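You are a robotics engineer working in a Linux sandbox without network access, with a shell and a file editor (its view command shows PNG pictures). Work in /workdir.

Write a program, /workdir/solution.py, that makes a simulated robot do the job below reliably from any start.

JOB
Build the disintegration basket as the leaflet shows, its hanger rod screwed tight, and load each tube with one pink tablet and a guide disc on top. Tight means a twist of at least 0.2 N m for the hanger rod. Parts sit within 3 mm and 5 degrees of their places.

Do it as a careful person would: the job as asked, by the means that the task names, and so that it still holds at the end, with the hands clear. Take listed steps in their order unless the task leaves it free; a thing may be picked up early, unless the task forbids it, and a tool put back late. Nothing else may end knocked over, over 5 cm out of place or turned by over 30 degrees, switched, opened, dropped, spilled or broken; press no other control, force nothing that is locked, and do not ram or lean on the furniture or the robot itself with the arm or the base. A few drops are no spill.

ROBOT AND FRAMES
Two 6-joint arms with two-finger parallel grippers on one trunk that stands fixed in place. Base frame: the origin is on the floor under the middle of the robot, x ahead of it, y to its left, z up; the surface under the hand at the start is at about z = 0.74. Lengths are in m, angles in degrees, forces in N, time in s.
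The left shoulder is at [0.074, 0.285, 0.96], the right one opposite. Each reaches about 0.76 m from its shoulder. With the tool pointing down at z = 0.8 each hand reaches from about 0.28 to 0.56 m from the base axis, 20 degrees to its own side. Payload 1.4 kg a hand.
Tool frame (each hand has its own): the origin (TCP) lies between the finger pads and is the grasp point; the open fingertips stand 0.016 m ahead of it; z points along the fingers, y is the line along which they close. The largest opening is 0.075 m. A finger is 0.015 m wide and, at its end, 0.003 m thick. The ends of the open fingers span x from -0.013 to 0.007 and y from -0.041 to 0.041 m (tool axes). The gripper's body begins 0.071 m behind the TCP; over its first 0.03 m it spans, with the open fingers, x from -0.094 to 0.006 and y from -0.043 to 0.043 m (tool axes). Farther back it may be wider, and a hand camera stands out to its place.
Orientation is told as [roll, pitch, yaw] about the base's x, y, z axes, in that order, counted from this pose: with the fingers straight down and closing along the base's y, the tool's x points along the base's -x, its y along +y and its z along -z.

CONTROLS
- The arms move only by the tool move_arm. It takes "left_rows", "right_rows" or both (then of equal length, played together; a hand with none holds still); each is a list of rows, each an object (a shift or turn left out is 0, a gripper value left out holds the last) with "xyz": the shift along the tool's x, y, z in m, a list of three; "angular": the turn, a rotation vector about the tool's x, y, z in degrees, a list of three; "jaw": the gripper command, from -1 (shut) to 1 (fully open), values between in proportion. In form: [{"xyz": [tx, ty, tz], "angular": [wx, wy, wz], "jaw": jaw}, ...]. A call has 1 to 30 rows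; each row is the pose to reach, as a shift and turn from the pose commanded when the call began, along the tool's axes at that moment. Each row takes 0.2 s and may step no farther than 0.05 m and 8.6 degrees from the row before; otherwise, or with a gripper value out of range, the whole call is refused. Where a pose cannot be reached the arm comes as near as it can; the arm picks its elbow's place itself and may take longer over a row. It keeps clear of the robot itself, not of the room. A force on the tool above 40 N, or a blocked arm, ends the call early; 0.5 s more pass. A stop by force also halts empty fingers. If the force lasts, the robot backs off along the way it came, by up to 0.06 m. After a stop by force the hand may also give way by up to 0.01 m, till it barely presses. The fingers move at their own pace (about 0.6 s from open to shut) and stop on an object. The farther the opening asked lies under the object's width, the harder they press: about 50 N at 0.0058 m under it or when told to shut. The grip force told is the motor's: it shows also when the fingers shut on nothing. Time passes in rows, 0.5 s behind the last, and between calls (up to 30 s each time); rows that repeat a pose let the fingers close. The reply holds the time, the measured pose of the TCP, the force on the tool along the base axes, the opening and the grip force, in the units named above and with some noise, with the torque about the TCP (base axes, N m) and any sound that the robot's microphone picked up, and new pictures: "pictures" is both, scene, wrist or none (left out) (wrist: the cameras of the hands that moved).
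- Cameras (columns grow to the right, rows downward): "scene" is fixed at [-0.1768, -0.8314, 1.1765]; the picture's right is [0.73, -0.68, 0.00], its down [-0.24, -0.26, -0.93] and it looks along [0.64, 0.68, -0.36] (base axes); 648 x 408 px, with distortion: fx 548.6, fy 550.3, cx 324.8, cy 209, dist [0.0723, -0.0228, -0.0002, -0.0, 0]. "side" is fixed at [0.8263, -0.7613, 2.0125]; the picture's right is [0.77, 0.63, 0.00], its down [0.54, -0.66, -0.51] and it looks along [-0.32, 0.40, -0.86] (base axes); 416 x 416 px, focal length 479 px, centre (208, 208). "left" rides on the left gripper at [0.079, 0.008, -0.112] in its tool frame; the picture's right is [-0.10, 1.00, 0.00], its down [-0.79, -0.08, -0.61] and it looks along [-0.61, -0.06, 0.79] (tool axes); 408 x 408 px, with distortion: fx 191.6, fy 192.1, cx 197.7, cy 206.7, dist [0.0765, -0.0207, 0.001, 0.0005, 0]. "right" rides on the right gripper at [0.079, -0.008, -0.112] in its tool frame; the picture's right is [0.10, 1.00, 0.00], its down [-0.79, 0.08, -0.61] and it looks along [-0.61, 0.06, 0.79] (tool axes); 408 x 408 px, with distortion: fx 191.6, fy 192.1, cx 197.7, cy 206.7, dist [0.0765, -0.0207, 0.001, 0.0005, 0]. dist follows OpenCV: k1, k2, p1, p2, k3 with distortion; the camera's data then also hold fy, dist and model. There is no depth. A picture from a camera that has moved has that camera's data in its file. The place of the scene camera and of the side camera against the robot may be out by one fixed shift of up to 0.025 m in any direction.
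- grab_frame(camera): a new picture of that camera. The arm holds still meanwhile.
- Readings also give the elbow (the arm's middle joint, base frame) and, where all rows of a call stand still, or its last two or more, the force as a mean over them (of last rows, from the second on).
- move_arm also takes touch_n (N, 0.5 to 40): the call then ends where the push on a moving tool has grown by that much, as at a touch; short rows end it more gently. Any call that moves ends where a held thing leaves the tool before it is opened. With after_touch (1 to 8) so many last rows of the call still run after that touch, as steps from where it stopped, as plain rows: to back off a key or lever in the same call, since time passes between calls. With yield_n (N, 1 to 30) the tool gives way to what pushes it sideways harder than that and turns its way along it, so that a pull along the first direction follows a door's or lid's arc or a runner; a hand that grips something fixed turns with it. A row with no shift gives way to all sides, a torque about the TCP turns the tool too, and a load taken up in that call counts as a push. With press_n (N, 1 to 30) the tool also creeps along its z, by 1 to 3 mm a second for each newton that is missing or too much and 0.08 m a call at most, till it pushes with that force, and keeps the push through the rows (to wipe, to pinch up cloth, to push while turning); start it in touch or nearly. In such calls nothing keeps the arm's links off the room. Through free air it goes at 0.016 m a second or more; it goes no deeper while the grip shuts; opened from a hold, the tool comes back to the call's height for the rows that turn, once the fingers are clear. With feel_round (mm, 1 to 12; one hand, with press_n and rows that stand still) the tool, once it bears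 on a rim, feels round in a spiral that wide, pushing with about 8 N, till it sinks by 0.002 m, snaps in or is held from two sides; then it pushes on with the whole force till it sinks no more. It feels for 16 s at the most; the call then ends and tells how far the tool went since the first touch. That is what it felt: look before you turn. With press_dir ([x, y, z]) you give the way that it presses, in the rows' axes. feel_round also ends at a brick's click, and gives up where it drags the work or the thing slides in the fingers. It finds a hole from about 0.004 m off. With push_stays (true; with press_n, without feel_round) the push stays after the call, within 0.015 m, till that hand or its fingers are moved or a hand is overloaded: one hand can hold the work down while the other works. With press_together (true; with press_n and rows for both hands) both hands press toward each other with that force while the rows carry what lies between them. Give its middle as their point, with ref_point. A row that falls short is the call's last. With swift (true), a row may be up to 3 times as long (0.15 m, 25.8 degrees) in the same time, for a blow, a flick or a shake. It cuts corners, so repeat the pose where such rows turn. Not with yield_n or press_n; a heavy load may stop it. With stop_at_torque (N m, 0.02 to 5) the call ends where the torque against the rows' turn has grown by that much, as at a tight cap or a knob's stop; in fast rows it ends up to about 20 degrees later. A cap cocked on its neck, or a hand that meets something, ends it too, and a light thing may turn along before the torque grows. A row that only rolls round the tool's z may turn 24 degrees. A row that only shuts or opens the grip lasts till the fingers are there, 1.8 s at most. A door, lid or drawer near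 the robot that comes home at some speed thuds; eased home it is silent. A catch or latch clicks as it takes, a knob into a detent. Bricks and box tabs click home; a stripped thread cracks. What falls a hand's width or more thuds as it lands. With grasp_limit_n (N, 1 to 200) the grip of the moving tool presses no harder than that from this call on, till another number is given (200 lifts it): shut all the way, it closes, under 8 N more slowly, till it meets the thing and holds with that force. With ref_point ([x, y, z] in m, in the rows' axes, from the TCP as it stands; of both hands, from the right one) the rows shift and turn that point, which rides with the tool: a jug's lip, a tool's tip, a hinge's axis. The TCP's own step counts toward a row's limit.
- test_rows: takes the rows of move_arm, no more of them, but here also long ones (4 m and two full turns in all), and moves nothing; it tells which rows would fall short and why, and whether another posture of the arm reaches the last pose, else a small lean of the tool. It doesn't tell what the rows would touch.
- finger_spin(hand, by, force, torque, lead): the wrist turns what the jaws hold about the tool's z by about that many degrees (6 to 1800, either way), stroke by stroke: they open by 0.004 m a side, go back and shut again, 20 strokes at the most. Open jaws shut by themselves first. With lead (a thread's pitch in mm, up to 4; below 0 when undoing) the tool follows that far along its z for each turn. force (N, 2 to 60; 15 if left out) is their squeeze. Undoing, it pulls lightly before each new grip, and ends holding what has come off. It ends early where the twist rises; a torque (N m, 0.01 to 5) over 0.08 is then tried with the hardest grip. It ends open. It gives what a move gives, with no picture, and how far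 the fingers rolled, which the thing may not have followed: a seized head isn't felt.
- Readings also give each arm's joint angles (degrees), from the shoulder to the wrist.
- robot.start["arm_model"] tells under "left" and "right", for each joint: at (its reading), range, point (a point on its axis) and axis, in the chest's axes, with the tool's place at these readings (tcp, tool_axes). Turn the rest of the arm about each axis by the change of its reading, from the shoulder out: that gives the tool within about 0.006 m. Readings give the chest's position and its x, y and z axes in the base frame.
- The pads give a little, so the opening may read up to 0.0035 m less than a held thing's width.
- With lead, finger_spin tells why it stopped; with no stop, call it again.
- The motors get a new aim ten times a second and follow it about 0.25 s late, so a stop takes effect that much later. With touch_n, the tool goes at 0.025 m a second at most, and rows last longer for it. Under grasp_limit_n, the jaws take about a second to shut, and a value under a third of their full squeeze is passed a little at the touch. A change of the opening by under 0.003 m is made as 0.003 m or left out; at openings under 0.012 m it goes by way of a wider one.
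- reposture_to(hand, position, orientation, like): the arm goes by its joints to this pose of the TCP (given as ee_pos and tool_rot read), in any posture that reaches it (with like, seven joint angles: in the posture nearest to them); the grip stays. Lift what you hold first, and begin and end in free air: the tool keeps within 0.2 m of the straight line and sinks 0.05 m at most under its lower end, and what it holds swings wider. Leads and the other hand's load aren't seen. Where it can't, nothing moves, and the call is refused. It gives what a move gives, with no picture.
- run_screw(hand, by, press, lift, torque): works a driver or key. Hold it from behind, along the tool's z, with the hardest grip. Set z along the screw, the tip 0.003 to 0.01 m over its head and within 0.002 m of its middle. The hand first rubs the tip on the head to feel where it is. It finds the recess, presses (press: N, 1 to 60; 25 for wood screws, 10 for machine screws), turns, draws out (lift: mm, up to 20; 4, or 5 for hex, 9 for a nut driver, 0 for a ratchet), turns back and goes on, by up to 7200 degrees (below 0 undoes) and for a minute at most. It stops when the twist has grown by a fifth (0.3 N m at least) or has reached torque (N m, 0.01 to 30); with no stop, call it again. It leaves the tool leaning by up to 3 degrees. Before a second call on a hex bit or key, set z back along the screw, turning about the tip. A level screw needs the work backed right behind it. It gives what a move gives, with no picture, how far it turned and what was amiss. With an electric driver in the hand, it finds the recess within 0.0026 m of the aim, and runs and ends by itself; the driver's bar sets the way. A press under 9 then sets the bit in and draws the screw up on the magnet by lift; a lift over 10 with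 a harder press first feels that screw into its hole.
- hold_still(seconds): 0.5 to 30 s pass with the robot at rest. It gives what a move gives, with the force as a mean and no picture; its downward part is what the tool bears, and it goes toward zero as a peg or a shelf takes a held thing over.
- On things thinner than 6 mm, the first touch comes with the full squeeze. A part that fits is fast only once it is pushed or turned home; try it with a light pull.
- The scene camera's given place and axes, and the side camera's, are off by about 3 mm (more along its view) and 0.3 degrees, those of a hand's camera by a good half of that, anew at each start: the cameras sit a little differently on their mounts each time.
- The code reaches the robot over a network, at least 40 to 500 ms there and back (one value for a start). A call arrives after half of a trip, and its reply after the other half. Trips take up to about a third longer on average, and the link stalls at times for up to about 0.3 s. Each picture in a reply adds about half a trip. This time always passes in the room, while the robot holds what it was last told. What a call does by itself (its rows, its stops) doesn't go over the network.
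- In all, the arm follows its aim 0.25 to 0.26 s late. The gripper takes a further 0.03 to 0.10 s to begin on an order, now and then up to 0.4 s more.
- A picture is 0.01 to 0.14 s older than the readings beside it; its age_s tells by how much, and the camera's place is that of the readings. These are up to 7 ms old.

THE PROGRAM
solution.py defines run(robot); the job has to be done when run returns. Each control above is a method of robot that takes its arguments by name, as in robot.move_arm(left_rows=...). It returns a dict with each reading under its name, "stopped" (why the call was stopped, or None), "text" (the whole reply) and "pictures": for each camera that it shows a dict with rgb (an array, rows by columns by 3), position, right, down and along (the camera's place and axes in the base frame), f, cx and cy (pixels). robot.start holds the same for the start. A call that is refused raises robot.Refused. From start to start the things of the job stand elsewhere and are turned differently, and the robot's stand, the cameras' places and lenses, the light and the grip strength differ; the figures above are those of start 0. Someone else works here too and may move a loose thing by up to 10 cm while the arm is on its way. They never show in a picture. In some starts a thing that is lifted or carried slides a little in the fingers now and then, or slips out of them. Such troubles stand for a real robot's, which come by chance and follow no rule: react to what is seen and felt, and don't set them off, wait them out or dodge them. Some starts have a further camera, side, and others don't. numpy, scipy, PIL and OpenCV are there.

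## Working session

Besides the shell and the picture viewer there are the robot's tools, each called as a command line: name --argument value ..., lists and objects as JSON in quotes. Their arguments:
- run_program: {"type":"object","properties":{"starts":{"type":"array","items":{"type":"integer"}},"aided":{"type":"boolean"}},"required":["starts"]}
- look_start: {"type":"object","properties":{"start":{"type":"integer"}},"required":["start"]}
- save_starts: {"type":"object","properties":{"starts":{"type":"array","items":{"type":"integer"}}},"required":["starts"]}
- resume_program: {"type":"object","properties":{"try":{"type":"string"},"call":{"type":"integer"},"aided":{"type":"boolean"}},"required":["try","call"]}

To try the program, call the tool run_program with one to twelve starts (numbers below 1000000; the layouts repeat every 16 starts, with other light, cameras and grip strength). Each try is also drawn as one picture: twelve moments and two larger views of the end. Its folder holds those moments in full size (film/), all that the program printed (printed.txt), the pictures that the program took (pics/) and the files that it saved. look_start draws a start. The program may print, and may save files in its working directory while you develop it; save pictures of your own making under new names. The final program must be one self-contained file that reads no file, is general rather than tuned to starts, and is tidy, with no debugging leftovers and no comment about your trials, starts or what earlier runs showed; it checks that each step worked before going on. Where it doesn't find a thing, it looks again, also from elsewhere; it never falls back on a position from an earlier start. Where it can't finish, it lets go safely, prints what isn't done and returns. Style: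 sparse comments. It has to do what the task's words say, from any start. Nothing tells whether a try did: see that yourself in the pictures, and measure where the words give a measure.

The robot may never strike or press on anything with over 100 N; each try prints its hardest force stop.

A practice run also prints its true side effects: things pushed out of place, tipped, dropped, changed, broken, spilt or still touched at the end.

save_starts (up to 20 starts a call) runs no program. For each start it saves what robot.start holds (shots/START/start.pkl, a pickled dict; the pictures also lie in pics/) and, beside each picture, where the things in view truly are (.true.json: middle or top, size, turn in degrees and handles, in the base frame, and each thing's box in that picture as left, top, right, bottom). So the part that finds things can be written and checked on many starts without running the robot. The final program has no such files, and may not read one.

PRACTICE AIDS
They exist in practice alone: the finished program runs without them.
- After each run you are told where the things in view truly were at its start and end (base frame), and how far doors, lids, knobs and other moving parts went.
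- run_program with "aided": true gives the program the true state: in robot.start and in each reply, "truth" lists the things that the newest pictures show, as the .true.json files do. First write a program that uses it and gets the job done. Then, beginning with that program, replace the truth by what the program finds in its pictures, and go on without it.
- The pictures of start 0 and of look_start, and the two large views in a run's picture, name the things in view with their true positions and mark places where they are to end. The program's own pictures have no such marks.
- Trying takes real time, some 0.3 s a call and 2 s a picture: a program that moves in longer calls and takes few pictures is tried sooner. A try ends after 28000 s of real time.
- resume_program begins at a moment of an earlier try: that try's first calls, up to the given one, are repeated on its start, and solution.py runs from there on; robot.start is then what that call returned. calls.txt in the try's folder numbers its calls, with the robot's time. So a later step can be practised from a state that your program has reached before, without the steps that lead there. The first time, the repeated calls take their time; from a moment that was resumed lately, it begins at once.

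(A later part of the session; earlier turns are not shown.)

```bash
cd /workdir; cat src/p1_base.py src/p5_find.py; cat src/dev.py off.py build.py sub.py
```

```text
"""Builds the disintegration basket and loads its tubes, guided by the two hand cameras.

Poses are 4x4 matrices in the base frame, lengths in metres, angles in radians.
"""
import copy
import itertools
from contextlib import suppress
from functools import cached_property
from types import SimpleNamespace

import cv2
import numpy as np
from scipy import ndimage
from scipy.optimize import least_squares
from scipy.spatial.transform import Rotation

DEG = np.pi / 180
MM = 1e-3
X, Y, Z = 0, 1, 2

TABLE = 0.74
PLATE_R, HOLE_RING = 48 * MM, 31 * MM
PLATE_Z = TABLE + 26 * MM
POCKET_DEPTH, RECESS_DEPTH = 6 * MM, 4.5 * MM
TUBE_R, WALL_R, TUBE_LEN = 13 * MM, 11.8 * MM, 77.5 * MM
LID_THICK, HUB_R, HUB_HEIGHT = 9 * MM, 12.3 * MM, 15 * MM
TABLET_R, TABLET_THICK = 6 * MM, 6 * MM
DISC_R, DISC_THICK, CHAMFER = 10.35 * MM, 9.5 * MM, 1.3 * MM
ROD_R, ROD_LEN, KNOB_R, KNOB_HEIGHT, BUTTON_HEIGHT = 6 * MM, 85 * MM, 13 * MM, 15.5 * MM, 18 * MM
HOLDER, DISC_RACK = (60 * MM, 60 * MM, 40 * MM), (270 * MM, 110 * MM, 6 * MM)
HOLDER_FLOOR, RAIL_OFFSET = 5 * MM, 30 * MM
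LID_TOP = TUBE_LEN - POCKET_DEPTH - RECESS_DEPTH + LID_THICK
HUB_TOP = LID_TOP + HUB_HEIGHT
HOLE_ANGLES = (90 + 60 * np.arange(6)) * DEG
HOLES = HOLE_RING * np.c_[np.cos(HOLE_ANGLES), np.sin(HOLE_ANGLES), np.zeros(6)]
BORES = np.array([[0, 0, 4.75], [6, 0, 4.75], [0, 6, 4.75], [-6, 0, 4.75], [0, -6, 4.75]]) * MM


class Setback(Exception):
    """A step did not work out; it may be tried again."""


# ---------------------------------------------------------------- geometry

def rot(axis, angle):
    i, j = (axis + 1) % 3, (axis + 2) % 3
    T = np.tile(np.eye(4), np.shape(angle) + (1, 1))
    T[..., i, i] = T[..., j, j] = np.cos(angle)
    T[..., j, i] = np.sin(angle)
    T[..., i, j] = -np.sin(angle)
    return T


def at(p):
    T = np.tile(np.eye(4), np.shape(p)[:-1] + (1, 1))
    T[..., :3, 3] = p
    return T


def shift(x=0., y=0., z=0.):
    return at(np.stack(np.broadcast_arrays(x, y, z), -1))


def twist(v):
    """Pose from a shift and a rotation vector."""
    v = np.asarray(v, float)
    T = at(v[..., :3])
    T[..., :3, :3] = Rotation.from_rotvec(v[..., 3:]).as_matrix()
    return T


def untwist(T):
    return np.concatenate([T[..., :3, 3], Rotation.from_matrix(T[..., :3, :3]).as_rotvec()], -1)


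def carry(T, points):
    return points @ np.swapaxes(T[..., :3, :3], -1, -2) + T[..., None, :3, 3]


def norm(v):
    return np.linalg.norm(v, axis=-1)


def unit(v):
    return v / norm(v)[..., None]


def wrap(angle, period=2 * np.pi):
    return (angle + period / 2) % period - period / 2


def bearing(v):
    return np.arctan2(v[..., 1], v[..., 0])


def is_upright(pose):
    return abs(pose[2, 2]) > 0.9


def grid(*axes):
    return [a.ravel() for a in np.meshgrid(*axes, indexing='ij')]


inv = np.linalg.inv
DOWN = np.diag([-1., 1., -1., 1.])


def facing(yaw, lean):
    """Tool orientation with the fingers leaning from straight down toward the direction yaw."""
    return rot(Z, yaw) @ rot(Y, -lean) @ DOWN


# ---------------------------------------------------------------- the arms

UPPER_ARM, FOREARM, ELBOW_BEND, WRIST = 0.264, 0.2523, 0.24, 0.0742
WRIST_TO_TCP = np.array([0.044, 0, 0.1664])
JOINT_LOW = np.array([-148, -88, 2, -88, -88, -118]) * DEG
JOINT_HIGH = np.array([148, 118, 175, 88, 88, 118]) * DEG
MAX_OPENING = 75 * MM
CAMERA_MOUNT = {
    'left': shift(0.079, 0.0078, -0.113) @ rot(Z, 95.59 * DEG) @ rot(X, -37.74 * DEG),
    'right': shift(0.0793, -0.0082, -0.1116) @ rot(Z, 84.41 * DEG) @ rot(X, -37.72 * DEG)}


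def link_frames(q):
    q = np.moveaxis(q, -1, 0)
    elbow = rot(Z, q[0]) @ shift(x=0.02) @ rot(Y, q[1]) @ shift(z=UPPER_ARM)
    forearm = elbow @ rot(Y, q[2] - ELBOW_BEND) @ shift(z=FOREARM)
    wrist = forearm @ rot(Y, q[3] + ELBOW_BEND) @ shift(z=WRIST)
    return elbow, forearm, wrist, wrist @ rot(X, q[4]) @ rot(Z, q[5]) @ at(WRIST_TO_TCP)


def forward(q):
    """Tool poses in the frame of the arm's root."""
    return link_frames(q)[-1]


def inverse(T, stretch=0.):
    """Joint angles for tool poses; NaN where the arm is too short by more than stretch."""
    w = T[..., :3, 3] - T[..., :3, :3] @ WRIST_TO_TCP
    swing = bearing(w)
    M = rot(Z, -swing) @ T
    dip = np.arctan2(M[..., 0, 2], M[..., 2, 2]) % (2 * np.pi)
    N = rot(Y, -dip) @ M
    r = norm(w[..., :2]) - 0.02 - WRIST * np.sin(dip)
    z = w[..., 2] - WRIST * np.cos(dip)
    reach = np.hypot(r, z)
    reach -= np.clip(reach - 0.999 * (UPPER_ARM + FOREARM), 0, stretch)
    c = (reach ** 2 - UPPER_ARM ** 2 - FOREARM ** 2) / (2 * UPPER_ARM * FOREARM)
    bend = np.arccos(np.where(abs(c) <= 1, c, np.nan))
    shoulder = np.arctan2(r, z) - np.arctan2(FOREARM * np.sin(bend), UPPER_ARM + FOREARM * np.cos(bend))
    elbow = bend + ELBOW_BEND
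    return np.stack([swing, shoulder, elbow, dip - shoulder - elbow,
                     np.arctan2(-N[..., 1, 2], N[..., 2, 2]), np.arctan2(-N[..., 0, 1], N[..., 0, 0])], -1)


def sag(q):
    """How far the shoulder and the wrist give under the arm's own weight."""
    dip = q[..., 1:4].sum(-1)
    out = np.zeros(np.shape(q))
    out[..., 1] = (0.2 + 0.35 * np.sin(q[..., 1])) * DEG
    out[..., 3] = 0.55 * np.sin(dip) * DEG
    out[..., 4] = 0.34 * np.cos(dip) * np.sin(q[..., 4]) * DEG
    return out


def finger_points():
    """Surface points of one finger; y counts outward from its pad."""
    points = []
    for z in (15, 12.5, 10, 6, 2, -3, -9, -16, -25, -36, -50, -64, -78):
        back = np.interp(z, (-50, -14, 10, 15), (-94, -38, -13, -7))
        thick = np.interp(z, (-55, -19, -10, 0, 15), (29, 10.3, 6.8, 4.7, 3))
        xs = np.linspace(back, 7, int((7.5 - back) / (5 if z > -5 else 11)) + 2)
        points += [(x, y, z) for x in xs for y in (0, thick)]
    return np.array(points + [(7, 0, z) for z in (-12, -20, -29, -33, -41, -45, -55, -60)]) * MM


def palm_balls():
    """Balls (x, y, z, radius) round the gripper's body and its camera."""
    balls = [(x, y, z, 12) for x in (-84, -64, -44, -24, -4) for y in (-36, -12, 12, 36) for z in (-80, -96)]
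    balls += [(-44, 0, z, 34) for z in (-120, -145, -170)]
    balls += [(x, 0, -125, 9) for x in (0, 20, 40, 60)] + [(87, y, -122, 16) for y in (-8, 8)]
    return np.array(balls, float) * MM


FINGER, PALM = finger_points(), palm_balls()
FINGERTIP = np.array([7, 0, 14.3]) * MM


def hand_balls(opening):
    finger = np.c_[FINGER + [0, opening / 2, 0], np.zeros(len(FINGER))]
    return np.vstack([finger, finger * [1, -1, 1, 1], PALM])


# ---------------------------------------------------------------- finding things

def balance_colours(views, base):
    """Takes the colour of the bench round the stand as each camera's grey."""
    u, v = grid(np.arange(-0.1, 0.12, 0.01), np.arange(-0.4, 0.4, 0.01))
    points = carry(base, np.c_[u, v, 0 * u + TABLE - PLATE_Z])
    for arm in {view.arm for view in views}:
        own = [view for view in views if view.arm is arm]
        colours = np.vstack([sample(view.rgb, view.pixel(points))[view.shows(points)] for view in own])
        dull = np.ptp(colours, axis=1) < 0.35 * colours.max(1)
        arm.bench_colour = np.median(colours[dull], 0)
    for view in views:
        for channel in ('colour', 'grey', 'green', 'pink'):
            vars(view).pop(channel, None)


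def ring_of(inner, outer, cell):
    half = int(outer / cell)
    radius = np.hypot(*np.mgrid[-half:half + 1, -half:half + 1]) * cell
    return ((radius >= inner) & (radius <= outer)).astype(np.float32)


class Plan:
    """Plan views of a part of the bench, fused from several pictures."""

    CELL = 2 * MM

    def __init__(self, views, frame, near, far, half_width):
        self.views, self.frame = views, frame @ shift(near, -half_width, -frame[2, 3])
        self.shape = int((far - near) / self.CELL), int(2 * half_width / self.CELL)
        self.middle, self.pixels = frame[:3, 3], {}

    def point(self, row, column, z):
        return (self.frame @ shift(row * self.CELL, column * self.CELL, z))[..., :3, 3]

    def cell(self, points):
        return carry(inv(self.frame), np.atleast_2d(points))[..., :2] / self.CELL

    def fuse(self, channel, z):
        """The median of the pictures at a height, of a channel or a function of the view; NaN where none shows it."""
        if z not in self.pixels:
            cells = np.dstack([*np.indices(self.shape) * self.CELL, np.full(self.shape, z)])
            points = carry(self.frame, cells).astype(np.float32)
            self.pixels[z] = []
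            for view in self.views:
                uv = view.pixel(points).astype(np.float32)
                shown = (sample(view.open_sky, uv, cv2.INTER_NEAREST) > 0) & (norm(points - view.eye) < 0.66)
                self.pixels[z].append((uv, shown))
        images = [channel(view) if callable(channel) else getattr(view, channel) for view in self.views]
        stack = np.array([np.where(shown, sample(image, uv), np.nan) for image, (uv, shown) in zip(images, self.pixels[z])])
        stack.sort(0)
        count = (~np.isnan(stack)).sum(0, keepdims=True)
        return sum(np.take_along_axis(stack, k, 0)[0] for k in (np.maximum(count - 1, 0) // 2, count // 2)) / 2

    def peaks(self, score, least, apart):
        score = np.nan_to_num(score, nan=-9)
        rows, columns = np.nonzero((score == ndimage.maximum_filter(score, int(2 * apart / self.CELL) + 1)) & (score > least))
        return sorted(zip(score[rows, columns], rows, columns), reverse=True)

    def rectangles(self, image, length, width, turns, most=1, band=0.012):
        """Poses on the bench where a rectangle stands out most above its border."""
        half = int((np.hypot(length, width) / 2 + band) / self.CELL)
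        u, v = np.mgrid[-half:half + 1, -half:half + 1] * self.CELL
        scores = []
        for turn in turns:
            along, across = u * np.cos(turn) + v * np.sin(turn), v * np.cos(turn) - u * np.sin(turn)
            out = np.maximum(abs(along) - length / 2, abs(across) - width / 2)
            inside, border = (out < 0) & (out > -2 * band), (out > 0) & (out < band)
            scores.append(cv2.filter2D(image, -1, np.float32(inside / inside.sum() - border / border.sum())))
        scores = np.array(scores)
        return [at(self.point(row, column, TABLE)) @ rot(Z, bearing(self.frame[:3, 0]) + turns[scores[:, row, column].argmax()])
                for _, row, column in self.peaks(scores.max(0), 0.03, 0.03)[:most]]

    def patches(self, mask, least):
        """Rectangles (pose, length, width) round the parts of a mask that are wider than least, the largest first."""
        mask = cv2.morphologyEx(mask.astype(np.uint8), cv2.MORPH_OPEN, ring_of(0, least / 2, self.CELL).astype(np.uint8))
        contours = cv2.findContours(mask, cv2.RETR_EXTERNAL, cv2.CHAIN_APPROX_NONE)[0]
        for contour in sorted(contours, key=cv2.contourArea, reverse=True):
            (row, column), size, turn = cv2.minAreaRect(contour[..., ::-1].copy())
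            yield (at(self.point(row, column, TABLE)) @ rot(Z, bearing(self.frame[:3, 0]) + turn * DEG),
                   *(np.array(size) + 1) * self.CELL)

    def mean_over(self, image, inner, outer):
        """The mean over a ring round each cell."""
        ring = ring_of(inner, outer, self.CELL)
        return cv2.filter2D(image, -1, ring / ring.sum())


def lying(place, direction):
    return at(place) @ rot(Z, direction) @ rot(Y, np.pi / 2)


def best_views(views, place, most=6):
    return sorted((view for view in views if view.shows(place)[0]), key=lambda view: norm(view.eye - place))[:most]


def find_tubes(plan):
    layers = [np.nan_to_num(plan.fuse('green', TABLE + z)) for z in (0.013, 0.04, 0.066)]
    tints = [plan.mean_over(layer, 0, 9 * MM) for layer in layers]
    rims = []
    for z in (0, 0.008):
        top = np.nan_to_num(plan.fuse('grey', TABLE + TUBE_LEN + z), nan=1)
        rims.append(plan.mean_over(top, 10.5 * MM, 13.5 * MM) - np.maximum(plan.mean_over(top, 5 * MM, 8 * MM), plan.mean_over(top, 16 * MM, 19 * MM)))
    peaks = plan.peaks(np.min(tints, 0), 0.016, 0.015)[:20] + plan.peaks(np.max(rims, 0) * (np.median(tints, 0) > 0.012), 0.04, 0.015)[:12]
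    guesses = [(at(plan.point(row, column, TABLE + TUBE_LEN / 2 + 2 * MM)), slack(15, 4, 0.5, 0.01)) for _, row, column in peaks]
    low = plan.mean_over(layers[0], 0, 7 * MM)
    turns = np.arange(0, 180, 10) * DEG

    def moved(along, across, turn):
        row, column = carry(rot(Z, turn), np.array([[along, across, 0]]))[0, :2] / plan.CELL
        return cv2.warpAffine(low, np.array([[1, 0, -column], [0, 1, -row]]), low.shape[::-1])

    flat = np.array([np.minimum.reduce([moved(along, 0, turn) for along in (-0.029, -0.01, 0.01, 0.029)])
                     - sum(np.maximum(moved(0, across, turn), 0) for across in (-0.024, 0.024)) / 2 for turn in turns])
    for _, row, column in plan.peaks(flat.max(0), 0.018, 0.02)[:12]:
        direction = bearing(plan.frame[:3, 0]) + turns[flat[:, row, column].argmax()]
        guesses.append((lying(plan.point(row, column, TABLE + TUBE_R), direction), np.array([2, 10, 10, 140, 30, 0.1]) * MM))
    return [Fit(best_views(plan.views, guess[:3, 3]), tube_shape, guess, room, (6, 4, 3, 2, 1.5))
            for guess, room in guesses if best_views(plan.views, guess[:3, 3])]


def find_tablets(plan, floor=TABLE):
    pink = np.fmax.reduce([plan.fuse('pink', floor + z) for z in (0.004, 0.011, 0.018)])
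    pink = np.nan_to_num(pink)
    score = plan.mean_over(pink, 0, 4 * MM) - plan.mean_over(np.maximum(pink, 0), 14 * MM, 18 * MM)
    fits = []
    for _, row, column in plan.peaks(score, 0.1, 0.008)[:20]:
        place = plan.point(row, column, floor + 0.006)
        if best_views(plan.views, place):
            fits.append(Fit(best_views(plan.views, place), tablet_shape, at(place), slack(10, 6, 1, 0.01), (5, 3, 2, 1.5)))
    return fits


def find_discs(plan):
    fits = []
    for z in (TABLE + 0.0235, TABLE + DISC_THICK):
        grey = np.nan_to_num(plan.fuse('grey', z), nan=1)
        brightest = cv2.dilate(plan.mean_over(grey, 0, 3 * MM), ring_of(20 * MM, 23 * MM, plan.CELL).astype(np.uint8))
        for _, row, column in plan.peaks(plan.mean_over(grey, 0, 9 * MM) - brightest, 0.15, 0.012)[:14]:
            place = plan.point(row, column, z - DISC_THICK / 2)
            if best_views(plan.views, place):
                fits.append(Fit(best_views(plan.views, place), disc_shape, at(place), slack(6, 1.5, 0.5, 0.01), (3, 2, 1.5)))
    return fits


def find_lid(plan):
    fits = []
    grey = np.nan_to_num(plan.fuse('grey', TABLE + LID_THICK), nan=1)
    places = plan.point(*np.indices(plan.shape), TABLE)
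    grey[norm((places - plan.middle)[..., :2]) < 0.065] = 0.7
    for _ in range(3):
        _, row, column, turn = match_plate(grey, plan.CELL, 11 * MM)
        guess = at(plan.point(row, column, TABLE + LID_THICK)) @ rot(Z, bearing(plan.frame[:3, 0]) + turn)
        grey[norm((places - guess[:3, 3])[..., :2]) < PLATE_R] = 0.7
        if best_views(plan.views, guess[:3, 3]):
            fits.append(Fit(best_views(plan.views, guess[:3, 3]), lid_shape, guess, slack(6, 2, 1, 6)))
    return fits


def find_disc_rack(plan, discs):
    """The dark rack under the row of discs."""
    dark = -np.clip(np.nan_to_num(plan.fuse('grey', TABLE + 0.004), nan=1), 0.5, 1.05)
    guesses = plan.rectangles(dark, *DISC_RACK[:2], np.arange(0, 180, 3) * DEG, 3)
    if len(discs) > 1:
        a, b = max(itertools.combinations(discs, 2), key=lambda pair: norm(pair[0] - pair[1]))
        guesses += [at([*(a + b)[:2] / 2, TABLE]) @ rot(Z, bearing(a - b)) @ shift(y=side * RAIL_OFFSET) for side in (-1, 1)]
    fits = [Fit(best_views(plan.views, guess[:3, 3]), box_shape(DISC_RACK), guess @ shift(z=DISC_RACK[2] / 2), slack(4, 1, 0.1, 3), (3, 2, 1.5))
            for guess in guesses if best_views(plan.views, guess[:3, 3])]
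    best = max(fits, key=lambda fit: fit.quality + 0.1 * sum(norm(disc - fit.place) < 0.13 for disc in discs), default=None)
    return best and at([*best.place[:2], TABLE]) @ rot(Z, bearing(best.pose[:3, 0]))


def find_leaflet_foot(plan):
    """The middle of the leaflet's lower edge, with x pointing behind it."""
    grey = np.clip(np.nan_to_num(plan.fuse('grey', TABLE + 0.003), nan=1), 0.9, 1.5)
    grey[:int(plan.cell(plan.middle)[0, 0] + 0.06 / plan.CELL)] = 1
    u, v = np.mgrid[-110:111, -110:111] * plan.CELL
    best = (0, 0, 0, 0)
    for turn in np.arange(-30, 30.1, 1.5) * DEG:
        behind, along = u * np.cos(turn) + v * np.sin(turn), v * np.cos(turn) - u * np.sin(turn)
        step = np.sign(behind) * (abs(behind) < 0.012) * (abs(along) < 0.21)
        _, score, _, (column, row) = cv2.minMaxLoc(cv2.filter2D(grey, -1, np.float32(step / abs(step).sum())))
        best = max(best, (score, row, column, turn))
    return at(plan.point(best[1], best[2], TABLE)) @ rot(Z, bearing(plan.frame[:3, 0]) + best[3]) if best[0] > 0.06 else None


def find_holder(plan):
    top = np.nan_to_num(plan.fuse('grey', TABLE + HOLDER[2]), nan=1)
    foot = np.nan_to_num(plan.fuse('grey', TABLE + 0.004), nan=1)
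    grey = np.clip(np.maximum(top, foot), 0.5, 1.1)
    block = plan.mean_over(grey, 0.05, 0.065) - plan.mean_over(grey, 0, 0.026)
    hole = np.minimum(plan.mean_over(top, 0.011, 0.02), 0.85) - plan.mean_over(top, 0, 0.005)
    away = norm((plan.point(*np.indices(plan.shape), TABLE) - plan.middle)[..., :2])
    fits = []
    for _, row, column in plan.peaks((np.minimum(hole, 0.4 * block) + 0.2 * hole) * (away > 0.1) * (away < 0.45), 0.02, 0.015)[:16]:
        guess = at(plan.point(row, column, TABLE + HOLDER[2] / 2))
        views = best_views(plan.views, guess[:3, 3], 5)
        fits += [Fit(views, box_shape(HOLDER), guess @ rot(Z, turn), slack(4, 1, 0.1, 10), (3, 2, 1.5))
                 for turn in np.arange(0, 90, 15) * DEG if views]
    return fits


# ================================================================ development only
import pickle as _pickle, time as _time, traceback as _tb, io as _io, base64 as _b64, sys as _sys
np.set_printoptions(precision=2, suppress=True, linewidth=200)
_print = print
RESUME = None


class Halt(Exception):
    pass


def print(*a, **k):
    if 'file' in k: return _print(*a, **k)
    with open('dbg.txt', 'a') as f: _print(*a, file=f, **k)


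class _P(_pickle.Pickler):
    def persistent_id(s, o):
        if isinstance(o, Logged): return 'robot'
        if isinstance(o, dict) and 'stopped' in o and 'text' in o: return 'reply'
        if isinstance(o, (type, Kind)):
            return next((n for n, v in globals().items() if v is o and n != 'SimpleNamespace'), None)


def undump(data, robot):
    u = _pickle.Unpickler(_io.BytesIO(data))
    u.persistent_load = lambda n: robot if n == 'robot' else robot.start if n == 'reply' else globals()[n]
    return u.load()


class Logged:
    def __init__(s, robot, first=0):
        s._r = robot; s.start = robot.start; s.Refused = robot.Refused; s.log = [('start', {}, robot.start)]; s.tag = ''; s.first = first

    def __getattr__(s, name):
        def call(**kw):
            rep = getattr(s._r, name)(**kw)
            s.log.append((name, dict(kw, tag=s.tag), dict(rep)))
            return rep
        return call

    @property
    def n(s): return s.first + len(s.log) - 1

    setbacks = 0

    def setback(s):
        s.setbacks += 1
        if s.setbacks > 7: raise Halt

    def disc(s, arm):
        return [(round(t['centre'][0] * 1e3), round(t['centre'][1] * 1e3), round(t['centre'][2] * 1e3), t['tilt']) for t in arm.reply.get('truth', []) if 'disc' in t['name'] and t['centre'][2] > 0.83]

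    def dump(s, job):
        with open(f'st{s.n}.pkl', 'wb') as f: _P(f).dump(job)
        print('DUMP', s.n)

    def save(s, **extra):
        _pickle.dump(dict(log=s.log, first=s.first, **extra), open('log.pkl', 'wb'))


def main(job):
    if job.base is None: job.set_up()
    job.work()
    job.finish()
    _print('undone', job.undone())


def run(robot):
    robot = Logged(robot, RESUME[0] if RESUME else 0)
    job = undump(_b64.b64decode(RESUME[1]), robot) if RESUME else Job(robot)
    try:
        main(job)
    except Halt:
        pass
    except Exception:
        _tb.print_exc(file=_sys.stdout)
    robot.dump(job)
    robot.save()
import glob,sys,os,json
exec(''.join(open(f).read() for f in sorted(glob.glob('/workdir/src/p[0-9]*.py'))+['/workdir/src/dev.py']));print=_print
def load(run):
    d=_pickle.load(open(glob.glob(f'/workdir/runs/{run}/log.pkl')[-1],'rb'));L=d['log']
    class R: start=L[0][2]
    arms=[Arm(R,s) for s in('left','right')];V=[]
    for i,(name,kw,rep) in enumerate(L):
        for a in arms:
            if a.side+'_width' in rep: a.take(rep)
            if i and a.side in (rep.get('pictures') or {}):
                v=View(a,rep['pictures'][a.side]);v.tag=kw.get('tag');v.i=i;v.rep=rep;V.append(v)
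    return arms,V,d
def truth(d):
    T={}
    for name,kw,rep in d['log']:
        for t in rep.get('truth',[]): T[(t['name'],tuple(np.round(t['centre'],2)))]=t
    return list(T.values())
def save(f,im): cv2.imwrite(f,np.clip(im,0,255).astype(np.uint8)[...,::-1] if im.ndim==3 else np.clip(im,0,255).astype(np.uint8))
def tile(ims,cols):
    ims=list(ims)+[ims[0]*0]*(-len(ims)%cols)
    return np.vstack([np.hstack(ims[k:k+cols]) for k in range(0,len(ims),cols)])
def calibrated(run):
    arms,V,d=load(run);C=Calibration(arms,np.ones((2,3)))
    for v in V:
        f=spot_base(v)
        if f:C.add(v,f)
    C.solve()
    for v in V:v.update()
    return arms,V,d,C
def lay(k):
    """calibrated survey of layout k; truth in my frame"""
    run=f'00[67]_start{k+16}';arms,V,d=load(run);c=_pickle.load(open('/workdir/v/cal16.pkl','rb'))[k];C=Calibration(arms,np.ones((2,3)));C.x=c['x']
    for arm,*e in zip(arms,*C.errors(C.x)): arm.root,arm.offset,arm.mount=e
    for v in V:v.update()
    g=inv(_pickle.load(open('/workdir/v/gauge.pkl','rb'))[run])
    T=[dict(t,p=carry(g,np.array([t['centre']]))[0]) for t in c['truth']]
    return arms,V,C,T
_lay=lay
def lay(k):
    arms,V,C,T=_lay(k)
    balance_colours(V,C.base)
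    return arms,V,C,T
def state(run,call=None):
    fs=glob.glob(f'/workdir/runs/{run}*/st*.pkl');f=max(fs,key=lambda f:int(f.split('/st')[-1][:-4])) if call is None else [f for f in fs if f.endswith(f'/st{call}.pkl')][-1]
    class R: start={}
    return undump(open(f,'rb').read(),R)
def replay(run):
    """job at the end, and the views of the run with its calibration"""
    job=state(run);d=_pickle.load(open(glob.glob(f'/workdir/runs/{run}*/log.pkl')[-1],'rb'));V=[]
    for i,(name,kw,rep) in enumerate(d['log']):
        for a in job.arms:
            if a.side+'_width' in rep: a.take(rep)
            rows=kw.get(a.side+'_rows')
            if rows and kw.get('pictures'): a.slack=0.
            if i and a.side in (rep.get('pictures') or {}):
                v=View(a,rep['pictures'][a.side]);v.tag=kw.get('tag');v.i=i+d.get('first',0);v.rep=rep;V.append(v)
    return job,V,d
def crop(v,p,size=(96,96),S=5,gain=1.3,fits=()):
    u=v.pixel(np.array(p)[None])[0].round();w,h=size
    im=cv2.resize(cv2.getRectSubPix(v.rgb,size,(float(u[0])+.5,float(u[1])+.5)),None,fx=S,fy=S,interpolation=cv2.INTER_CUBIC)*gain
    for (shape,T),c in zip(fits,[(255,0,0),(255,255,0),(0,255,0),(255,0,255)]):
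        for pts in shape(carry(inv(T),v.eye[None])[0]).values():
            for q in (v.pixel(carry(T,pts[0]))-u+[w/2-1,h/2-1]+.5)*S: cv2.circle(im,tuple(q.round().astype(int).tolist()),1,c,-1)
    cv2.putText(im,f'{getattr(v,"i","")} {getattr(v,"tag","")}',(3,14),0,.5,(255,255,0),1)
    return im
def surveyed(run):
    """job with the first stock-taking's views"""
    job,V,d=replay(run)
    n=min(int(f.split('/st')[-1][:-4]) for f in glob.glob(f'/workdir/runs/{run}*/st*.pkl'))
    return state(run,n),[v for v in V if v.i<=n],d
def lazy(run):
    """job, log and a generator of views"""
    job=state(run);d=_pickle.load(open(glob.glob(f'/workdir/runs/{run}*/log.pkl')[-1],'rb'))
    def gen(lo=0,hi=1e9,tags=None):
        for i,(name,kw,rep) in enumerate(d['log']):
            for a in job.arms:
                if a.side+'_width' in rep: a.take(rep)
                if kw.get(a.side+'_rows') and kw.get('pictures'): a.slack=0.
                c=i+d.get('first',0)
                if i and a.side in (rep.get('pictures') or {}) and lo<=c<=hi and (tags is None or kw.get('tag') in tags):
                    v=View(a,rep['pictures'][a.side]);v.tag=kw.get('tag');v.i=c;v.rep=rep;yield v
    return job,gen,d

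class Stop(BaseException): pass
def rerun(run,call,until,d=None):
    """the job from a dumped state on a robot that repeats the logged replies"""
    d=d or _pickle.load(open(glob.glob(f'/workdir/runs/{run}*/log.pkl')[-1],'rb'));L=d['log'];first=d.get('first',0)
    class Rep:
        class Refused(Exception): pass
        start=next(L[k][2] for k in range(call-first,-1,-1) if 'time' in L[k][2]) if 'time' in L[call-first][2] else L[call-first][2]
        tag='';n=call
        def __getattr__(s,name):
            def f(**kw):
                s.n+=1
                if s.n>until or s.n-first>=len(L) or L[s.n-first][0]!=name: raise Stop
                return L[s.n-first][2]
            return f
        def dump(s,j): pass
        def setback(s): pass
        def disc(s,a): return ''
    r=Rep();r.start=dict(L[call-first][2])
    job=undump(open(glob.glob(f'/workdir/runs/{run}*/st{call}.pkl')[-1],'rb').read(),r)
    return job
import sys,glob,re,base64
# build.py final | dev [x_name] [run:call]
parts=sorted(glob.glob('src/p[0-9]*.py'))
final=sys.argv[1]=='final'
extra=['src/z_run.py'] if final else ['src/dev.py']+['src/'+a+'.py' for a in sys.argv[1:] if a.startswith('x_')]
s=''.join(open(f).read() for f in parts+extra)
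if final: s=''.join(l for l in s.splitlines(True) if not l.rstrip().endswith('#D'))
for a in sys.argv[1:]:
    if ':' in a:
        r,c=a.split(':');f=glob.glob(f'runs/{r}*/st{c}.pkl')[-1]
        s+=f'\nRESUME = ({c}, {base64.b64encode(open(f,"rb").read())!r})\n'
open('solution.py','w').write(s)
compile(s,'solution.py','exec')
def sub(f,a,b):
    f=f if '/' in f else __import__('glob').glob(f'/workdir/src/{f}*.py')[0]
    s=open(f).read();assert s.count(a)>=1,(f,a);open(f,'w').write(s.replace(a,b))
def between(f,a,b,new):
    f=f if '/' in f else __import__('glob').glob(f'/workdir/src/{f}*.py')[0]
    s=open(f).read();i=s.index(a);j=s.index(b,i) if b else len(s);open(f,'w').write(s[:i]+new+s[j:])
```

```bash
cd /workdir; cat mk.py; ls runs/045*/ runs/045*/pics | head -40; cat runs/045*/printed.txt | cut -c1-900; ls runs/044_start120 runs/044_start120/pics | head -60; tail -5 runs/044_start120/printed.txt; tail -5 runs/044_start120/calls.txt | cut -c1-200
```

```text
import pickle,sys
rows=pickle.load(open('v/rows242.pkl','rb'))
k=int(sys.argv[1])
open('solution.py','w').write(f'''
ROWS={rows[:k]!r}
def run(robot):
    r=robot.move_arm(left_rows=ROWS,pictures='both')
    print(r['time'],r['left_ee_pos'],r['left_joint angles'],r['left_wrist_force'],r['stopped'])
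    print([(t['centre'],t['tilt']) for t in r['truth'] if 'tube' in t['name']])
''')
runs/045_start123/:
calls.txt
film
film.png
pics
printed.txt
solution.py

runs/045_start123/pics:
283_left.json
283_left.png
283_scene.json
283_scene.png
498.7 [0.5313, -0.0451, 0.9349] [34.8, 48.2, 0.0, 52.4, 41.0, 81.7, -12.7] [-6.3, 5.0, -2.5] None
[([0.473, -0.045, 0.799], 0), ([0.519, -0.045, 0.877], 1), ([0.527, -0.075, 0.799], 0), ([0.526, -0.044, 0.799], 1), ([0.5, -0.09, 0.799], 0), ([0.5, -0.029, 0.799], 0)]
runs/044_start120:
calls.txt
dbg.txt
film
film.png
pics
printed.txt
solution.py

runs/044_start120/pics:
000_left.json
000_left.png
000_right.json
000_right.png
000_scene.json
000_scene.png
000_side.json
000_side.png
004_left.json
004_left.png
005_left.json
005_left.png
007_left.json
007_left.png
008_left.json
008_left.png
010_left.json
010_left.png
011_left.json
011_left.png
013_left.json
013_left.png
016_right.json
016_right.png
017_right.json
017_right.png
019_right.json
019_right.png
020_right.json
020_right.png
022_right.json
022_right.png
023_right.json
023_right.png
025_right.json
025_right.png
028_right.json
028_right.png
029_right.json
029_right.png
031_right.json
031_right.png
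034_right.json
034_right.png
037_right.json
037_right.png
040_right.json
040_right.png
044_left.json
044_left.png
34 116.3 s move_arm
35 121.4 s move_arm
36 125.8 s move_arm
37 130.8 s move_arm
38 131.7 s move_arm
```

```bash
cd /workdir; cat src/p2_view.py src/p4_calib.py
```

```text
# ---------------------------------------------------------------- pictures

def sample(image, uv, mode=cv2.INTER_LINEAR):
    uv = np.asarray(uv, np.float32)
    flat = uv.reshape(-1, uv.shape[-2], 2)
    values = cv2.remap(image, flat, None, mode, borderMode=cv2.BORDER_REPLICATE)
    return values.reshape(uv.shape[:-1] + image.shape[2:])


def is_teal(rgb):
    r, g, b = np.moveaxis(cv2.blur(rgb, (3, 3)), -1, 0)
    return (r < 0.6 * g) & (g > 0.52 * b) & (g < 1.05 * b) & (b > 0.2 * np.median(b))


def is_blue(colour):
    return (colour[..., 2] > 1.45 * colour[..., 1]) & (colour[..., 2] > 0.8)


class View:
    """One picture of a hand camera. Its pose follows the arm's calibration."""

    def __init__(self, arm, picture):
        self.arm, self.opening = arm, arm.opening
        self.rgb = picture['rgb'].astype(np.float32)
        self.focal = np.array([picture['f'], picture.get('fy', picture['f'])])
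        self.centre = np.array([picture['cx'], picture['cy']]) - 0.5
        self.dist = np.array(picture.get('dist', np.zeros(5)), float)
        given = at(picture['position'])
        given[:3, :3] = Rotation.from_matrix(np.transpose([picture[k] for k in ('right', 'down', 'along')])).as_matrix()
        self.reading = inverse(at(-arm.told_root) @ given @ inv(CAMERA_MOUNT[arm.side]))
        self.reading[0] -= arm.slack
        self.update()
        self.open_sky = self.not_hidden_by_hand()

    @cached_property
    def colour(self):
        """The picture with the bench top as (1, 1, 1)."""
        some = cv2.blur(self.rgb, (3, 3))[20:260:3, ::3][self.open_sky[20:260:3, ::3] > 0] + 0.01
        relative = some / self.arm.bench_colour
        hue = np.ptp(relative, axis=1) / relative.mean(1)
        return self.rgb / np.median(some[hue <= max(0.15, np.quantile(hue, 0.2))], 0)

    @cached_property
    def grey(self):
        return self.colour.mean(2)

    @property
    def relief(self):
        """The same, for edges that may be bright on either side."""
        return self.grey

    @cached_property
    def green(self):
        """The tint of the glass: on grey it looks green, on the blue rack pale. NaN where it cannot be told."""
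        colour = cv2.GaussianBlur(self.colour, (0, 0), 0.8)
        green = colour @ np.float32([-0.5, 1, -0.5])
        blue = cv2.morphologyEx(is_blue(colour).astype(np.uint8), cv2.MORPH_CLOSE, np.ones((25, 25), np.uint8))
        unclear = cv2.dilate(blue | is_teal(self.colour), np.ones((7, 7), np.uint8)) > 0
        level = np.clip(128 + 400 * np.where(unclear, 0, green), 0, 255).astype(np.uint8)
        green = np.where(unclear, np.nan, green - (cv2.medianBlur(level, 91) - np.float32(127.5)) / 400)
        rack = cv2.erode(blue, np.ones((5, 5), np.uint8)) > 0
        if rack.any():
            pale = colour[rack, 0] / (colour[rack, 2] + 0.01)
            green[rack] = 0.3 * (pale - np.median(pale))
        return green

    @cached_property
    def pink(self):
        return self.colour @ np.float32([1, -1, 0])

    def update(self):
        self.tool = self.arm.pose(self.arm.to_true(self.reading))
        self.pose = self.tool @ self.arm.mount
        self.eye = self.pose[:3, 3]

    def image_of(self, local):
        x, y = np.moveaxis(local[..., :2] / np.maximum(local[..., 2:], 0.3 * norm(local)[..., None]), -1, 0)
        k1, k2, p1, p2 = self.dist[:4]
        r = x * x + y * y
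        gain = 1 + k1 * np.minimum(r, 2.5) + k2 * np.minimum(r, 2.5) ** 2
        return np.stack([x * gain + 2 * p1 * x * y + p2 * (r + 2 * x * x),
                         y * gain + p1 * (r + 2 * y * y) + 2 * p2 * x * y], -1) * self.focal + self.centre

    def pixel(self, points):
        return self.image_of((points - self.eye) @ self.pose[:3, :3])

    def ray(self, uv):
        K = np.array([[self.focal[0], 0, self.centre[0]], [0, self.focal[1], self.centre[1]], [0, 0, 1]])
        flat = cv2.undistortPoints(np.array(uv, float).reshape(-1, 1, 2), K, self.dist)[:, 0]
        return unit(np.c_[flat, np.ones(len(flat))] @ self.pose[:3, :3].T).reshape(np.shape(uv)[:-1] + (3,))

    def at_height(self, uv, z):
        d = self.ray(uv)
        return self.eye + d * ((z - self.eye[2]) / np.minimum(d[..., 2], -0.02))[..., None]

    def not_hidden_by_hand(self):
        mask = np.zeros(self.rgb.shape[:2], np.uint8)
        mask[2:-2, 2:-2] = 1
        finger = FINGER + [0, self.opening / 2, 0]
        body = np.transpose(grid((-0.094, 0.008), (-0.052, 0.052), (-0.058, -0.15)))
        parts = [finger[(finger[:, 2] >= low) & (finger[:, 2] <= high)] * [1, side, 1]
                 for side in (-1, 1) for low, high in ((-0.017, 1), (-1, -0.015))]
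        for part in parts + [body]:
            uv = self.image_of(carry(inv(self.arm.mount), part))
            cv2.fillConvexPoly(mask, cv2.convexHull(uv.round().astype(np.int32)), 0)
        return cv2.erode(mask, np.ones((5, 5), np.uint8))

    def shows(self, points):
        return sample(self.open_sky, self.pixel(np.atleast_2d(points)), cv2.INTER_NEAREST) > 0

    def plan(self, image, xs, ys, z):
        """The picture laid onto a level plane, and where that plane is in view."""
        uv = self.pixel(np.stack(np.broadcast_arrays(xs[:, None], ys[None, :], z), -1))
        return sample(image, uv), sample(self.open_sky, uv, cv2.INTER_NEAREST) > 0


# ---------------------------------------------------------------- fitting outlines to pictures

FAINTEST = {'grey': 0.025, 'relief': 0.035, 'green': 0.012, 'pink': 0.05}


def circle(centre, radius, count, eye):
    """Points, tangents and outward normals of a level circle, and which points face the eye."""
    a = (np.arange(count) + 0.5) * 2 * np.pi / count
    out = np.c_[np.cos(a), np.sin(a), 0 * a]
    points = np.asarray(centre) + radius * out
    return points, np.cross([0, 0, 1.], out), out, ((eye - points) * out).sum(1) > 0


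def outline(*pieces):
    """Joins pieces (points, tangents, directions to the darker side, which of them to keep)."""
    return [np.concatenate([piece[k][piece[3]] for piece in pieces]) for k in range(3)]


def behind_post(points, eye, centre, radius, low, high):
    """Which points an upright cylinder hides from the eye."""
    heights = np.linspace(low, high, 8)[:, None]
    t = np.clip((heights - points[:, 2]) / (eye[2] - points[:, 2]), 0, 1)[..., None]
    crossing = points + t * (eye - points)
    return ((norm(crossing[..., :2] - centre[:2]) < radius) & (t[..., 0] > 0)).any(0)


def find_edges(view, channel, T, points, tangents, darker, reach):
    """Searches across each point of an outline for a step in a channel, or a bright line if it has no dark side."""
    image = getattr(view, channel)
    uv, along, across = (view.pixel(carry(T, points + 1e-4 * d)) for d in (0, tangents, darker))
    along = unit(along - uv + 1e-12)
    normal = along[:, ::-1] * [-1, 1]
    normal *= np.where(((across - uv) * normal).sum(1) < 0, -1, 1)[:, None]
    steps = np.arange(-reach - 2, reach + 2.01, 0.5)
    line = uv[:, None] + normal[:, None] * steps[:, None]
    profile = sum(sample(image, line + k * along[:, None], cv2.INTER_CUBIC) for k in (-0.8, 0, 0.8)) / 3
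    known = ~np.isnan(profile[:, len(steps) // 2])
    ridge = profile[:, 4:-4] - (profile[:, :-8] + profile[:, 8:]) / 2
    response = np.where(norm(darker)[:, None] > 0, profile[:, 3:-5] - profile[:, 5:-3], ridge / 2)
    response = np.nan_to_num(abs(response) if channel == 'relief' else response)
    before, here, after = response[:, :-2], response[:, 1:-1], response[:, 2:]
    steps = steps[5:-5]
    peaks = np.where((here >= before) & (here > after), here, 0)
    best = np.arange(len(uv)), (peaks * np.exp(-0.5 * (steps / reach) ** 2)).argmax(1)
    offset = steps[best[1]] + (before - after)[best] / (4 * np.minimum((before - 2 * here + after)[best], -1e-6))
    seen = known & (sample(view.open_sky, uv, cv2.INTER_NEAREST) > 0)
    found = seen & (peaks[best] > FAINTEST[channel])
    return SimpleNamespace(view=view, points=points[found], uv=(uv + normal * offset[:, None])[found], normal=normal[found],
                           is_step=(norm(darker[found]) > 0) & (channel != 'relief'), sought=seen.sum())


class Fit:
    """The pose of an outline that best matches some pictures, held near a guess by slack (in its own axes)."""

    GLOW = 0.3  # pixels by which bright faces may look larger than they are

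    def __init__(self, views, shape, guess, slack, reaches=(4, 3, 2, 1.5)):
        slack = np.diag(slack) if np.ndim(slack) == 1 else slack
        x = np.zeros(7)
        probes = np.vstack([np.zeros(6), np.eye(6) * 1e-5])
        for reach in reaches:
            T = guess @ twist(slack @ x[:6])
            edges = [find_edges(view, channel, T, *lines, reach) for view in views
                     for channel, lines in shape(carry(inv(T), view.eye[None])[0]).items()]
            glow = self.GLOW * np.concatenate([e.is_step for e in edges])
            for _ in range(3):
                T = guess @ twist(slack @ x[:6] + probes)
                errors = np.hstack([((e.view.pixel(carry(T, e.points)) - e.uv) * e.normal).sum(-1) for e in edges])
                miss = errors[0] + glow * x[6]
                slope = np.vstack([slack.T @ (errors[1:] - errors[0]) * 1e5, glow])
                weighted = slope / (1 + (miss / (0.25 * reach)) ** 2) / 0.6 ** 2
                information = weighted @ slope.T + np.eye(7)
                x -= np.linalg.solve(information, weighted @ miss + x)
        self.pose = guess @ twist(slack @ x[:6])
        self.place = self.pose[:3, 3]
        self.spread = slack @ inv(information)[:6, :6] @ slack.T
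        self.edges, self.miss = edges, miss  #D
        self.count = int((abs(miss) < 0.7).sum())
        self.quality = self.count / max(sum(e.sought for e in edges), 1)


def slack(across, up, tilt, spin):
    return [across * MM, across * MM, up * MM, tilt * DEG, tilt * DEG, spin * DEG]


def slack_about(frame, amounts):
    """Slack along and about the axes of a frame that is given in the fitted thing's own."""
    return untwist(frame @ twist(np.diag(amounts) * 1e-3) @ inv(frame)).T * 1e3


def hole_rims(eye, near_radius, far_radius, far_drop, holes=HOLES):
    for centre in holes:
        points, tangents, out, near = circle(centre, near_radius, 24, eye)
        points[~near] = centre + far_radius * out[~near] - [0, 0, far_drop]
        yield points, tangents, -out, np.ones(24, bool)


def base_shape(eye, open_holes=HOLES):
    """The lower plate on its stand, about the middle of the plate's top."""
    points, tangents, out, near = circle((0, 0, 0), PLATE_R, 72, eye)
    points[near, 2] = -6.4 * MM
    pieces = [(points, tangents, out, np.ones(72, bool)), *hole_rims(eye, 13.95 * MM, 13.4 * MM, 1 * MM, open_holes)]
    for x, y in itertools.product((-63 * MM, 63 * MM), repeat=2):
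        pieces.append(circle((x, y, -14.7 * MM), 4 * MM, 10, eye)[:3] + (np.ones(10, bool),))
    return {'grey': outline(*pieces)}


def lid_shape(eye):
    """The top plate, about the middle of its flat top."""
    pieces = [circle((0, 0, 0), PLATE_R, 72, eye)[:3] + (np.ones(72, bool),)]
    pieces += hole_rims(eye, 11.7 * MM, 10.7 * MM, 1.5 * MM)
    seen = [~behind_post(piece[0], eye, np.zeros(3), HUB_R + MM, 0, HUB_HEIGHT) for piece in pieces]
    return {'grey': outline(*[piece[:3] + (keep,) for piece, keep in zip(pieces, seen)])}


def cylinder_pieces(eye, radius, low, high, count):
    """The silhouette of a cylinder along z."""
    for z, end_in_view in ((low, eye[2] < low), (high, eye[2] > high)):
        points, tangents, out, near = circle((0, 0, z), radius, count, eye)
        yield points, tangents, unit(out + [0, 0, 1 if z == high else -1]), near != end_in_view
    zs = np.linspace(low, high, int(count * (high - low) / (2 * np.pi * radius)) + 3)[1:-1]
    for side in (-1, 1):
        angle = bearing(eye) + side * np.arccos(min(radius / norm(eye[:2]), 1))
        out = np.tile([np.cos(angle), np.sin(angle), 0], (len(zs), 1))
        yield radius * out + np.outer(zs, [0, 0, 1]), 0 * out + [0, 0, 1], out, np.full(len(zs), norm(eye[:2]) > 1.3 * radius)


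def box_shape(size):
    """The silhouette of a dark box."""
    def shape(eye):
        half, pieces = np.array(size) / 2, []
        for axis, a, b in itertools.product(range(3), (-1, 1), (-1, 1)):
            i, j = (axis + 1) % 3, (axis + 2) % 3
            points = np.zeros((min(int(size[axis] / 0.005), 16), 3))
            points[:, axis] = np.linspace(-0.88, 0.88, len(points)) * half[axis]
            points[:, i], points[:, j] = a * half[i], b * half[j]
            inward = 0 * points - a * np.eye(3)[i] - b * np.eye(3)[j]
            on_outline = (a * eye[i] > half[i]) != (b * eye[j] > half[j])
            pieces.append((points, 0 * points + np.eye(3)[axis], inward, np.full(len(points), on_outline)))
        return {'grey': outline(*pieces)}
    return shape


def rim_shape(eye, heights=(TUBE_LEN / 2,)):
    """The bright cut end of a tube."""
    rings = [circle((0, 0, 0.992 * z), WALL_R, 24, eye) for z in heights]
    return {'grey': outline(*[(points, tangents, 0 * out, np.ones(24, bool)) for points, tangents, out, _ in rings])}


def tube_shape(eye):
    return {'green': outline(*cylinder_pieces(eye, WALL_R, -TUBE_LEN / 2, TUBE_LEN / 2, 16)),
            **rim_shape(eye, (-TUBE_LEN / 2, TUBE_LEN / 2))}


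def tablet_shape(eye):
    return {'pink': outline(*cylinder_pieces(eye, TABLET_R, -TABLET_THICK / 2, TABLET_THICK / 2, 20))}


def rod_shape(eye):
    shaft = list(cylinder_pieces(eye, ROD_R, -ROD_LEN, -KNOB_R * eye[2] / norm(eye[:2]) - 2 * MM, 24))
    return {'relief': outline(*cylinder_pieces(eye, KNOB_R, 0, KNOB_HEIGHT, 28), shaft[0], *shaft[2:])}


def disc_shape(eye):
    return {'grey': outline(circle((0, 0, DISC_THICK / 2 - CHAMFER), DISC_R, 28, eye)[:3] + (np.ones(28, bool),))}


def fingertip_shape(eye):
    """The silhouette of the shut fingers, about their end."""
    side, back = grid((-1, 1), np.arange(3, 22, 2) * MM)
    flanks = np.c_[0 * side, side * (1.76 * MM + 0.177 * back), -back], np.c_[0 * side, -0.177 * side, side ** 2], np.outer(side, [0, -1, 0])
    end = np.outer([-0.6, 0, 0.6], [0, MM, 0]), np.tile([0, 1, 0], (3, 1)), np.tile([0, 0, -1], (3, 1))
    return {'grey': [np.vstack(pair) for pair in zip(flanks, end)]}


def match_bores(view, guess, slack):
    """The pose of a disc, from the five dark bores in its top, and how clearly they show."""
    lines = np.ones((1, 7)), np.ones((5, 1)), np.eye(5), np.eye(5)[::-1]
    light = np.minimum.reduce([cv2.morphologyEx(view.grey, cv2.MORPH_CLOSE, np.uint8(line)) for line in lines])
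    spots = cv2.GaussianBlur(1 - view.grey / (light + 0.01), (0, 0), 0.6)
    random = np.random.default_rng(0)
    x, spins = random.normal(size=(30000, 6)), random.uniform(0, np.pi / 2, 30000)
    for spread in (0.25, 0.15, 0.08, 0.04, 0.02, 0):
        poses = guess @ twist(x @ slack.T) @ rot(Z, spins)
        darkness = np.maximum(sample(spots, view.pixel(carry(poses, BORES)), cv2.INTER_CUBIC), 0)
        best = np.argsort(0.001 * norm(x) ** 2 - np.sqrt(darkness).mean(1))[:300]
        pose, clearness = poses[best[0]], np.sort(darkness[best[0]])[1]
        x = np.repeat(x[best], 15, 0) + spread * random.normal(size=(4500, 6))
        spins = np.repeat(spins[best], 15) + 0.4 * spread * random.normal(size=4500)
    return pose, clearness


# ---------------------------------------------------------------- the stand and the arms' calibration

def match_plate(image, cell, hole_radius, scale=1.):
    """Best match of a white plate with six holes in a plan view: score, row, column and turn."""
    half = int(0.058 * scale / cell)
    x, y = np.mgrid[-half:half + 1, -half:half + 1] * cell / scale
    best = (-1, 0, 0, 0)
    for turn in np.arange(-30, 30, 6) * DEG:
        template = np.hypot(x, y) < PLATE_R
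        for hole in carry(rot(Z, turn), HOLES):
            template &= np.hypot(x - hole[0], y - hole[1]) > hole_radius
        scores = cv2.matchTemplate(image, template.astype(np.float32), cv2.TM_CCOEFF_NORMED)
        _, score, _, (column, row) = cv2.minMaxLoc(scores)
        best = max(best, (score, row + half, column + half, turn))
    return best


def spot_base(view):
    """Finds the lower plate on its teal stand in a picture whose pose may be several degrees out."""
    teal = is_teal(view.rgb) & (view.open_sky > 0)
    count, _, stats, centres = cv2.connectedComponentsWithStats(teal.astype(np.uint8))
    if count < 2 or stats[1:, 4].max() < 200:
        return None
    middle = view.at_height(centres[1 + stats[1:, 4].argmax()], PLATE_Z - 0.01)
    steps = np.arange(-0.12, 0.12, 0.002)
    image = view.plan(view.rgb[..., 0], middle[0] + steps, middle[1] + steps, PLATE_Z)[0]
    (score, row, column, turn), scale = max((match_plate(image, 0.002, 13.5 * MM, s), s) for s in (0.84, 0.92, 1, 1.09, 1.19))
    if score < 0.55:
        return None
    place = view.eye + ([middle[0] + steps[row], middle[1] + steps[column], PLATE_Z] - view.eye) / scale
    rough = Fit([view], base_shape, at(place) @ rot(Z, turn), slack(20, 20, 5, 5), (4, 3, 2))
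    fits = [Fit([view], base_shape, rough.pose @ rot(Z, k * 60 * DEG), slack(20, 20, 8, 8), (2, 1.5)) for k in (-1, 0, 1)]
    best = max(fits, key=lambda fit: fit.count)
    return best if best.quality > 0.6 and best.count > 110 else None


def spot_fingertip(views):
    """Where the end of the shut fingers lies, as seen from the camera that took these pictures."""
    guess = inv(CAMERA_MOUNT[views[0].arm.side]) @ at(FINGERTIP)
    views = [copy.copy(view) for view in views]
    for view in views:
        view.pose, view.eye, view.open_sky = np.eye(4), np.zeros(3), np.ones_like(view.open_sky)
    fits = [Fit(views, fingertip_shape, guess @ shift(0, y * MM, z * MM), [0, 2 * MM, 3 * MM, 0, 0, 0])
            for y in (-2, 0, 2) for z in (-3, 0, 3)]
    return max(fits, key=lambda fit: fit.count).place


class Calibration:
    """The errors of both arms and the pose of the base, from sightings of the base and of the fingertips."""

    # per arm: pose of the root, joint offsets, pose of the camera on its mount
    PRIOR = np.r_[slack(8, 3, 0.5, 0.01), np.array([0.6, 0.5, 0.5, 2.5, 1.5, 3]) * DEG, slack(1.5, 1.5, 0.2, 0.2)]
    WOBBLE = np.diag(slack(0.3, 0.3, 0.08, 0.08)) ** 2

    def __init__(self, arms, fingertips):
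        self.arms, self.sightings = arms, []
        self.toward_tips = unit(np.array(fingertips))
        self.x = None

    @staticmethod
    def base_pose(x):
        return shift(x[0], x[1], PLATE_Z) @ rot(Z, x[2])

    @property
    def base(self):
        return self.base_pose(self.x)

    def add(self, view, fit):
        turn = bearing(fit.pose[:3, 0])
        if self.x is None:
            self.x = np.r_[fit.place[:2], wrap(turn, np.pi), np.zeros(36)]
        seen, spread = inv(view.pose) @ fit.pose, fit.spread
        if abs(wrap(turn - self.x[2])) > np.pi / 2:
            half_turn = np.array([-1, -1, 1] * 2)
            seen, spread = seen @ rot(Z, np.pi), spread * np.outer(half_turn, half_turn)
        self.sightings.append((self.arms.index(view.arm), view.reading, seen, inv(np.linalg.cholesky(spread + self.WOBBLE))))

    def errors(self, x):
        e = x[3:].reshape(2, 18) * self.PRIOR
        roots = at([arm.told_root for arm in self.arms]) @ twist(e[:, :6])
        return roots, e[:, 6:12], np.array([CAMERA_MOUNT[arm.side] for arm in self.arms]) @ twist(e[:, 12:])

    def solve(self):
        which, readings, seen, whiten = map(np.array, zip(*self.sightings))

        def misses(x):
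            roots, offsets, mounts = self.errors(x)
            cameras = roots[which] @ forward(readings + sag(readings) + offsets[which]) @ mounts[which]
            miss = np.einsum('nij,nj->ni', whiten, untwist(inv(cameras @ seen) @ self.base_pose(x)))
            tips = (unit(carry(inv(mounts), FINGERTIP[None])[:, 0]) - self.toward_tips) / (0.08 * DEG)
            return np.r_[(miss / (1 + (norm(miss)[:, None] / 5) ** 2) ** 0.3).ravel(), tips.ravel(), x[3:]]

        result = least_squares(misses, self.x, x_scale=[0.005, 0.005, 0.01] + [1] * 36, max_nfev=60)
        self.x, self.misses = result.x, result.fun[:6 * len(which)].reshape(-1, 6)
        for arm, *errors in zip(self.arms, *self.errors(self.x)):
            arm.root, arm.offset, arm.mount = errors
```

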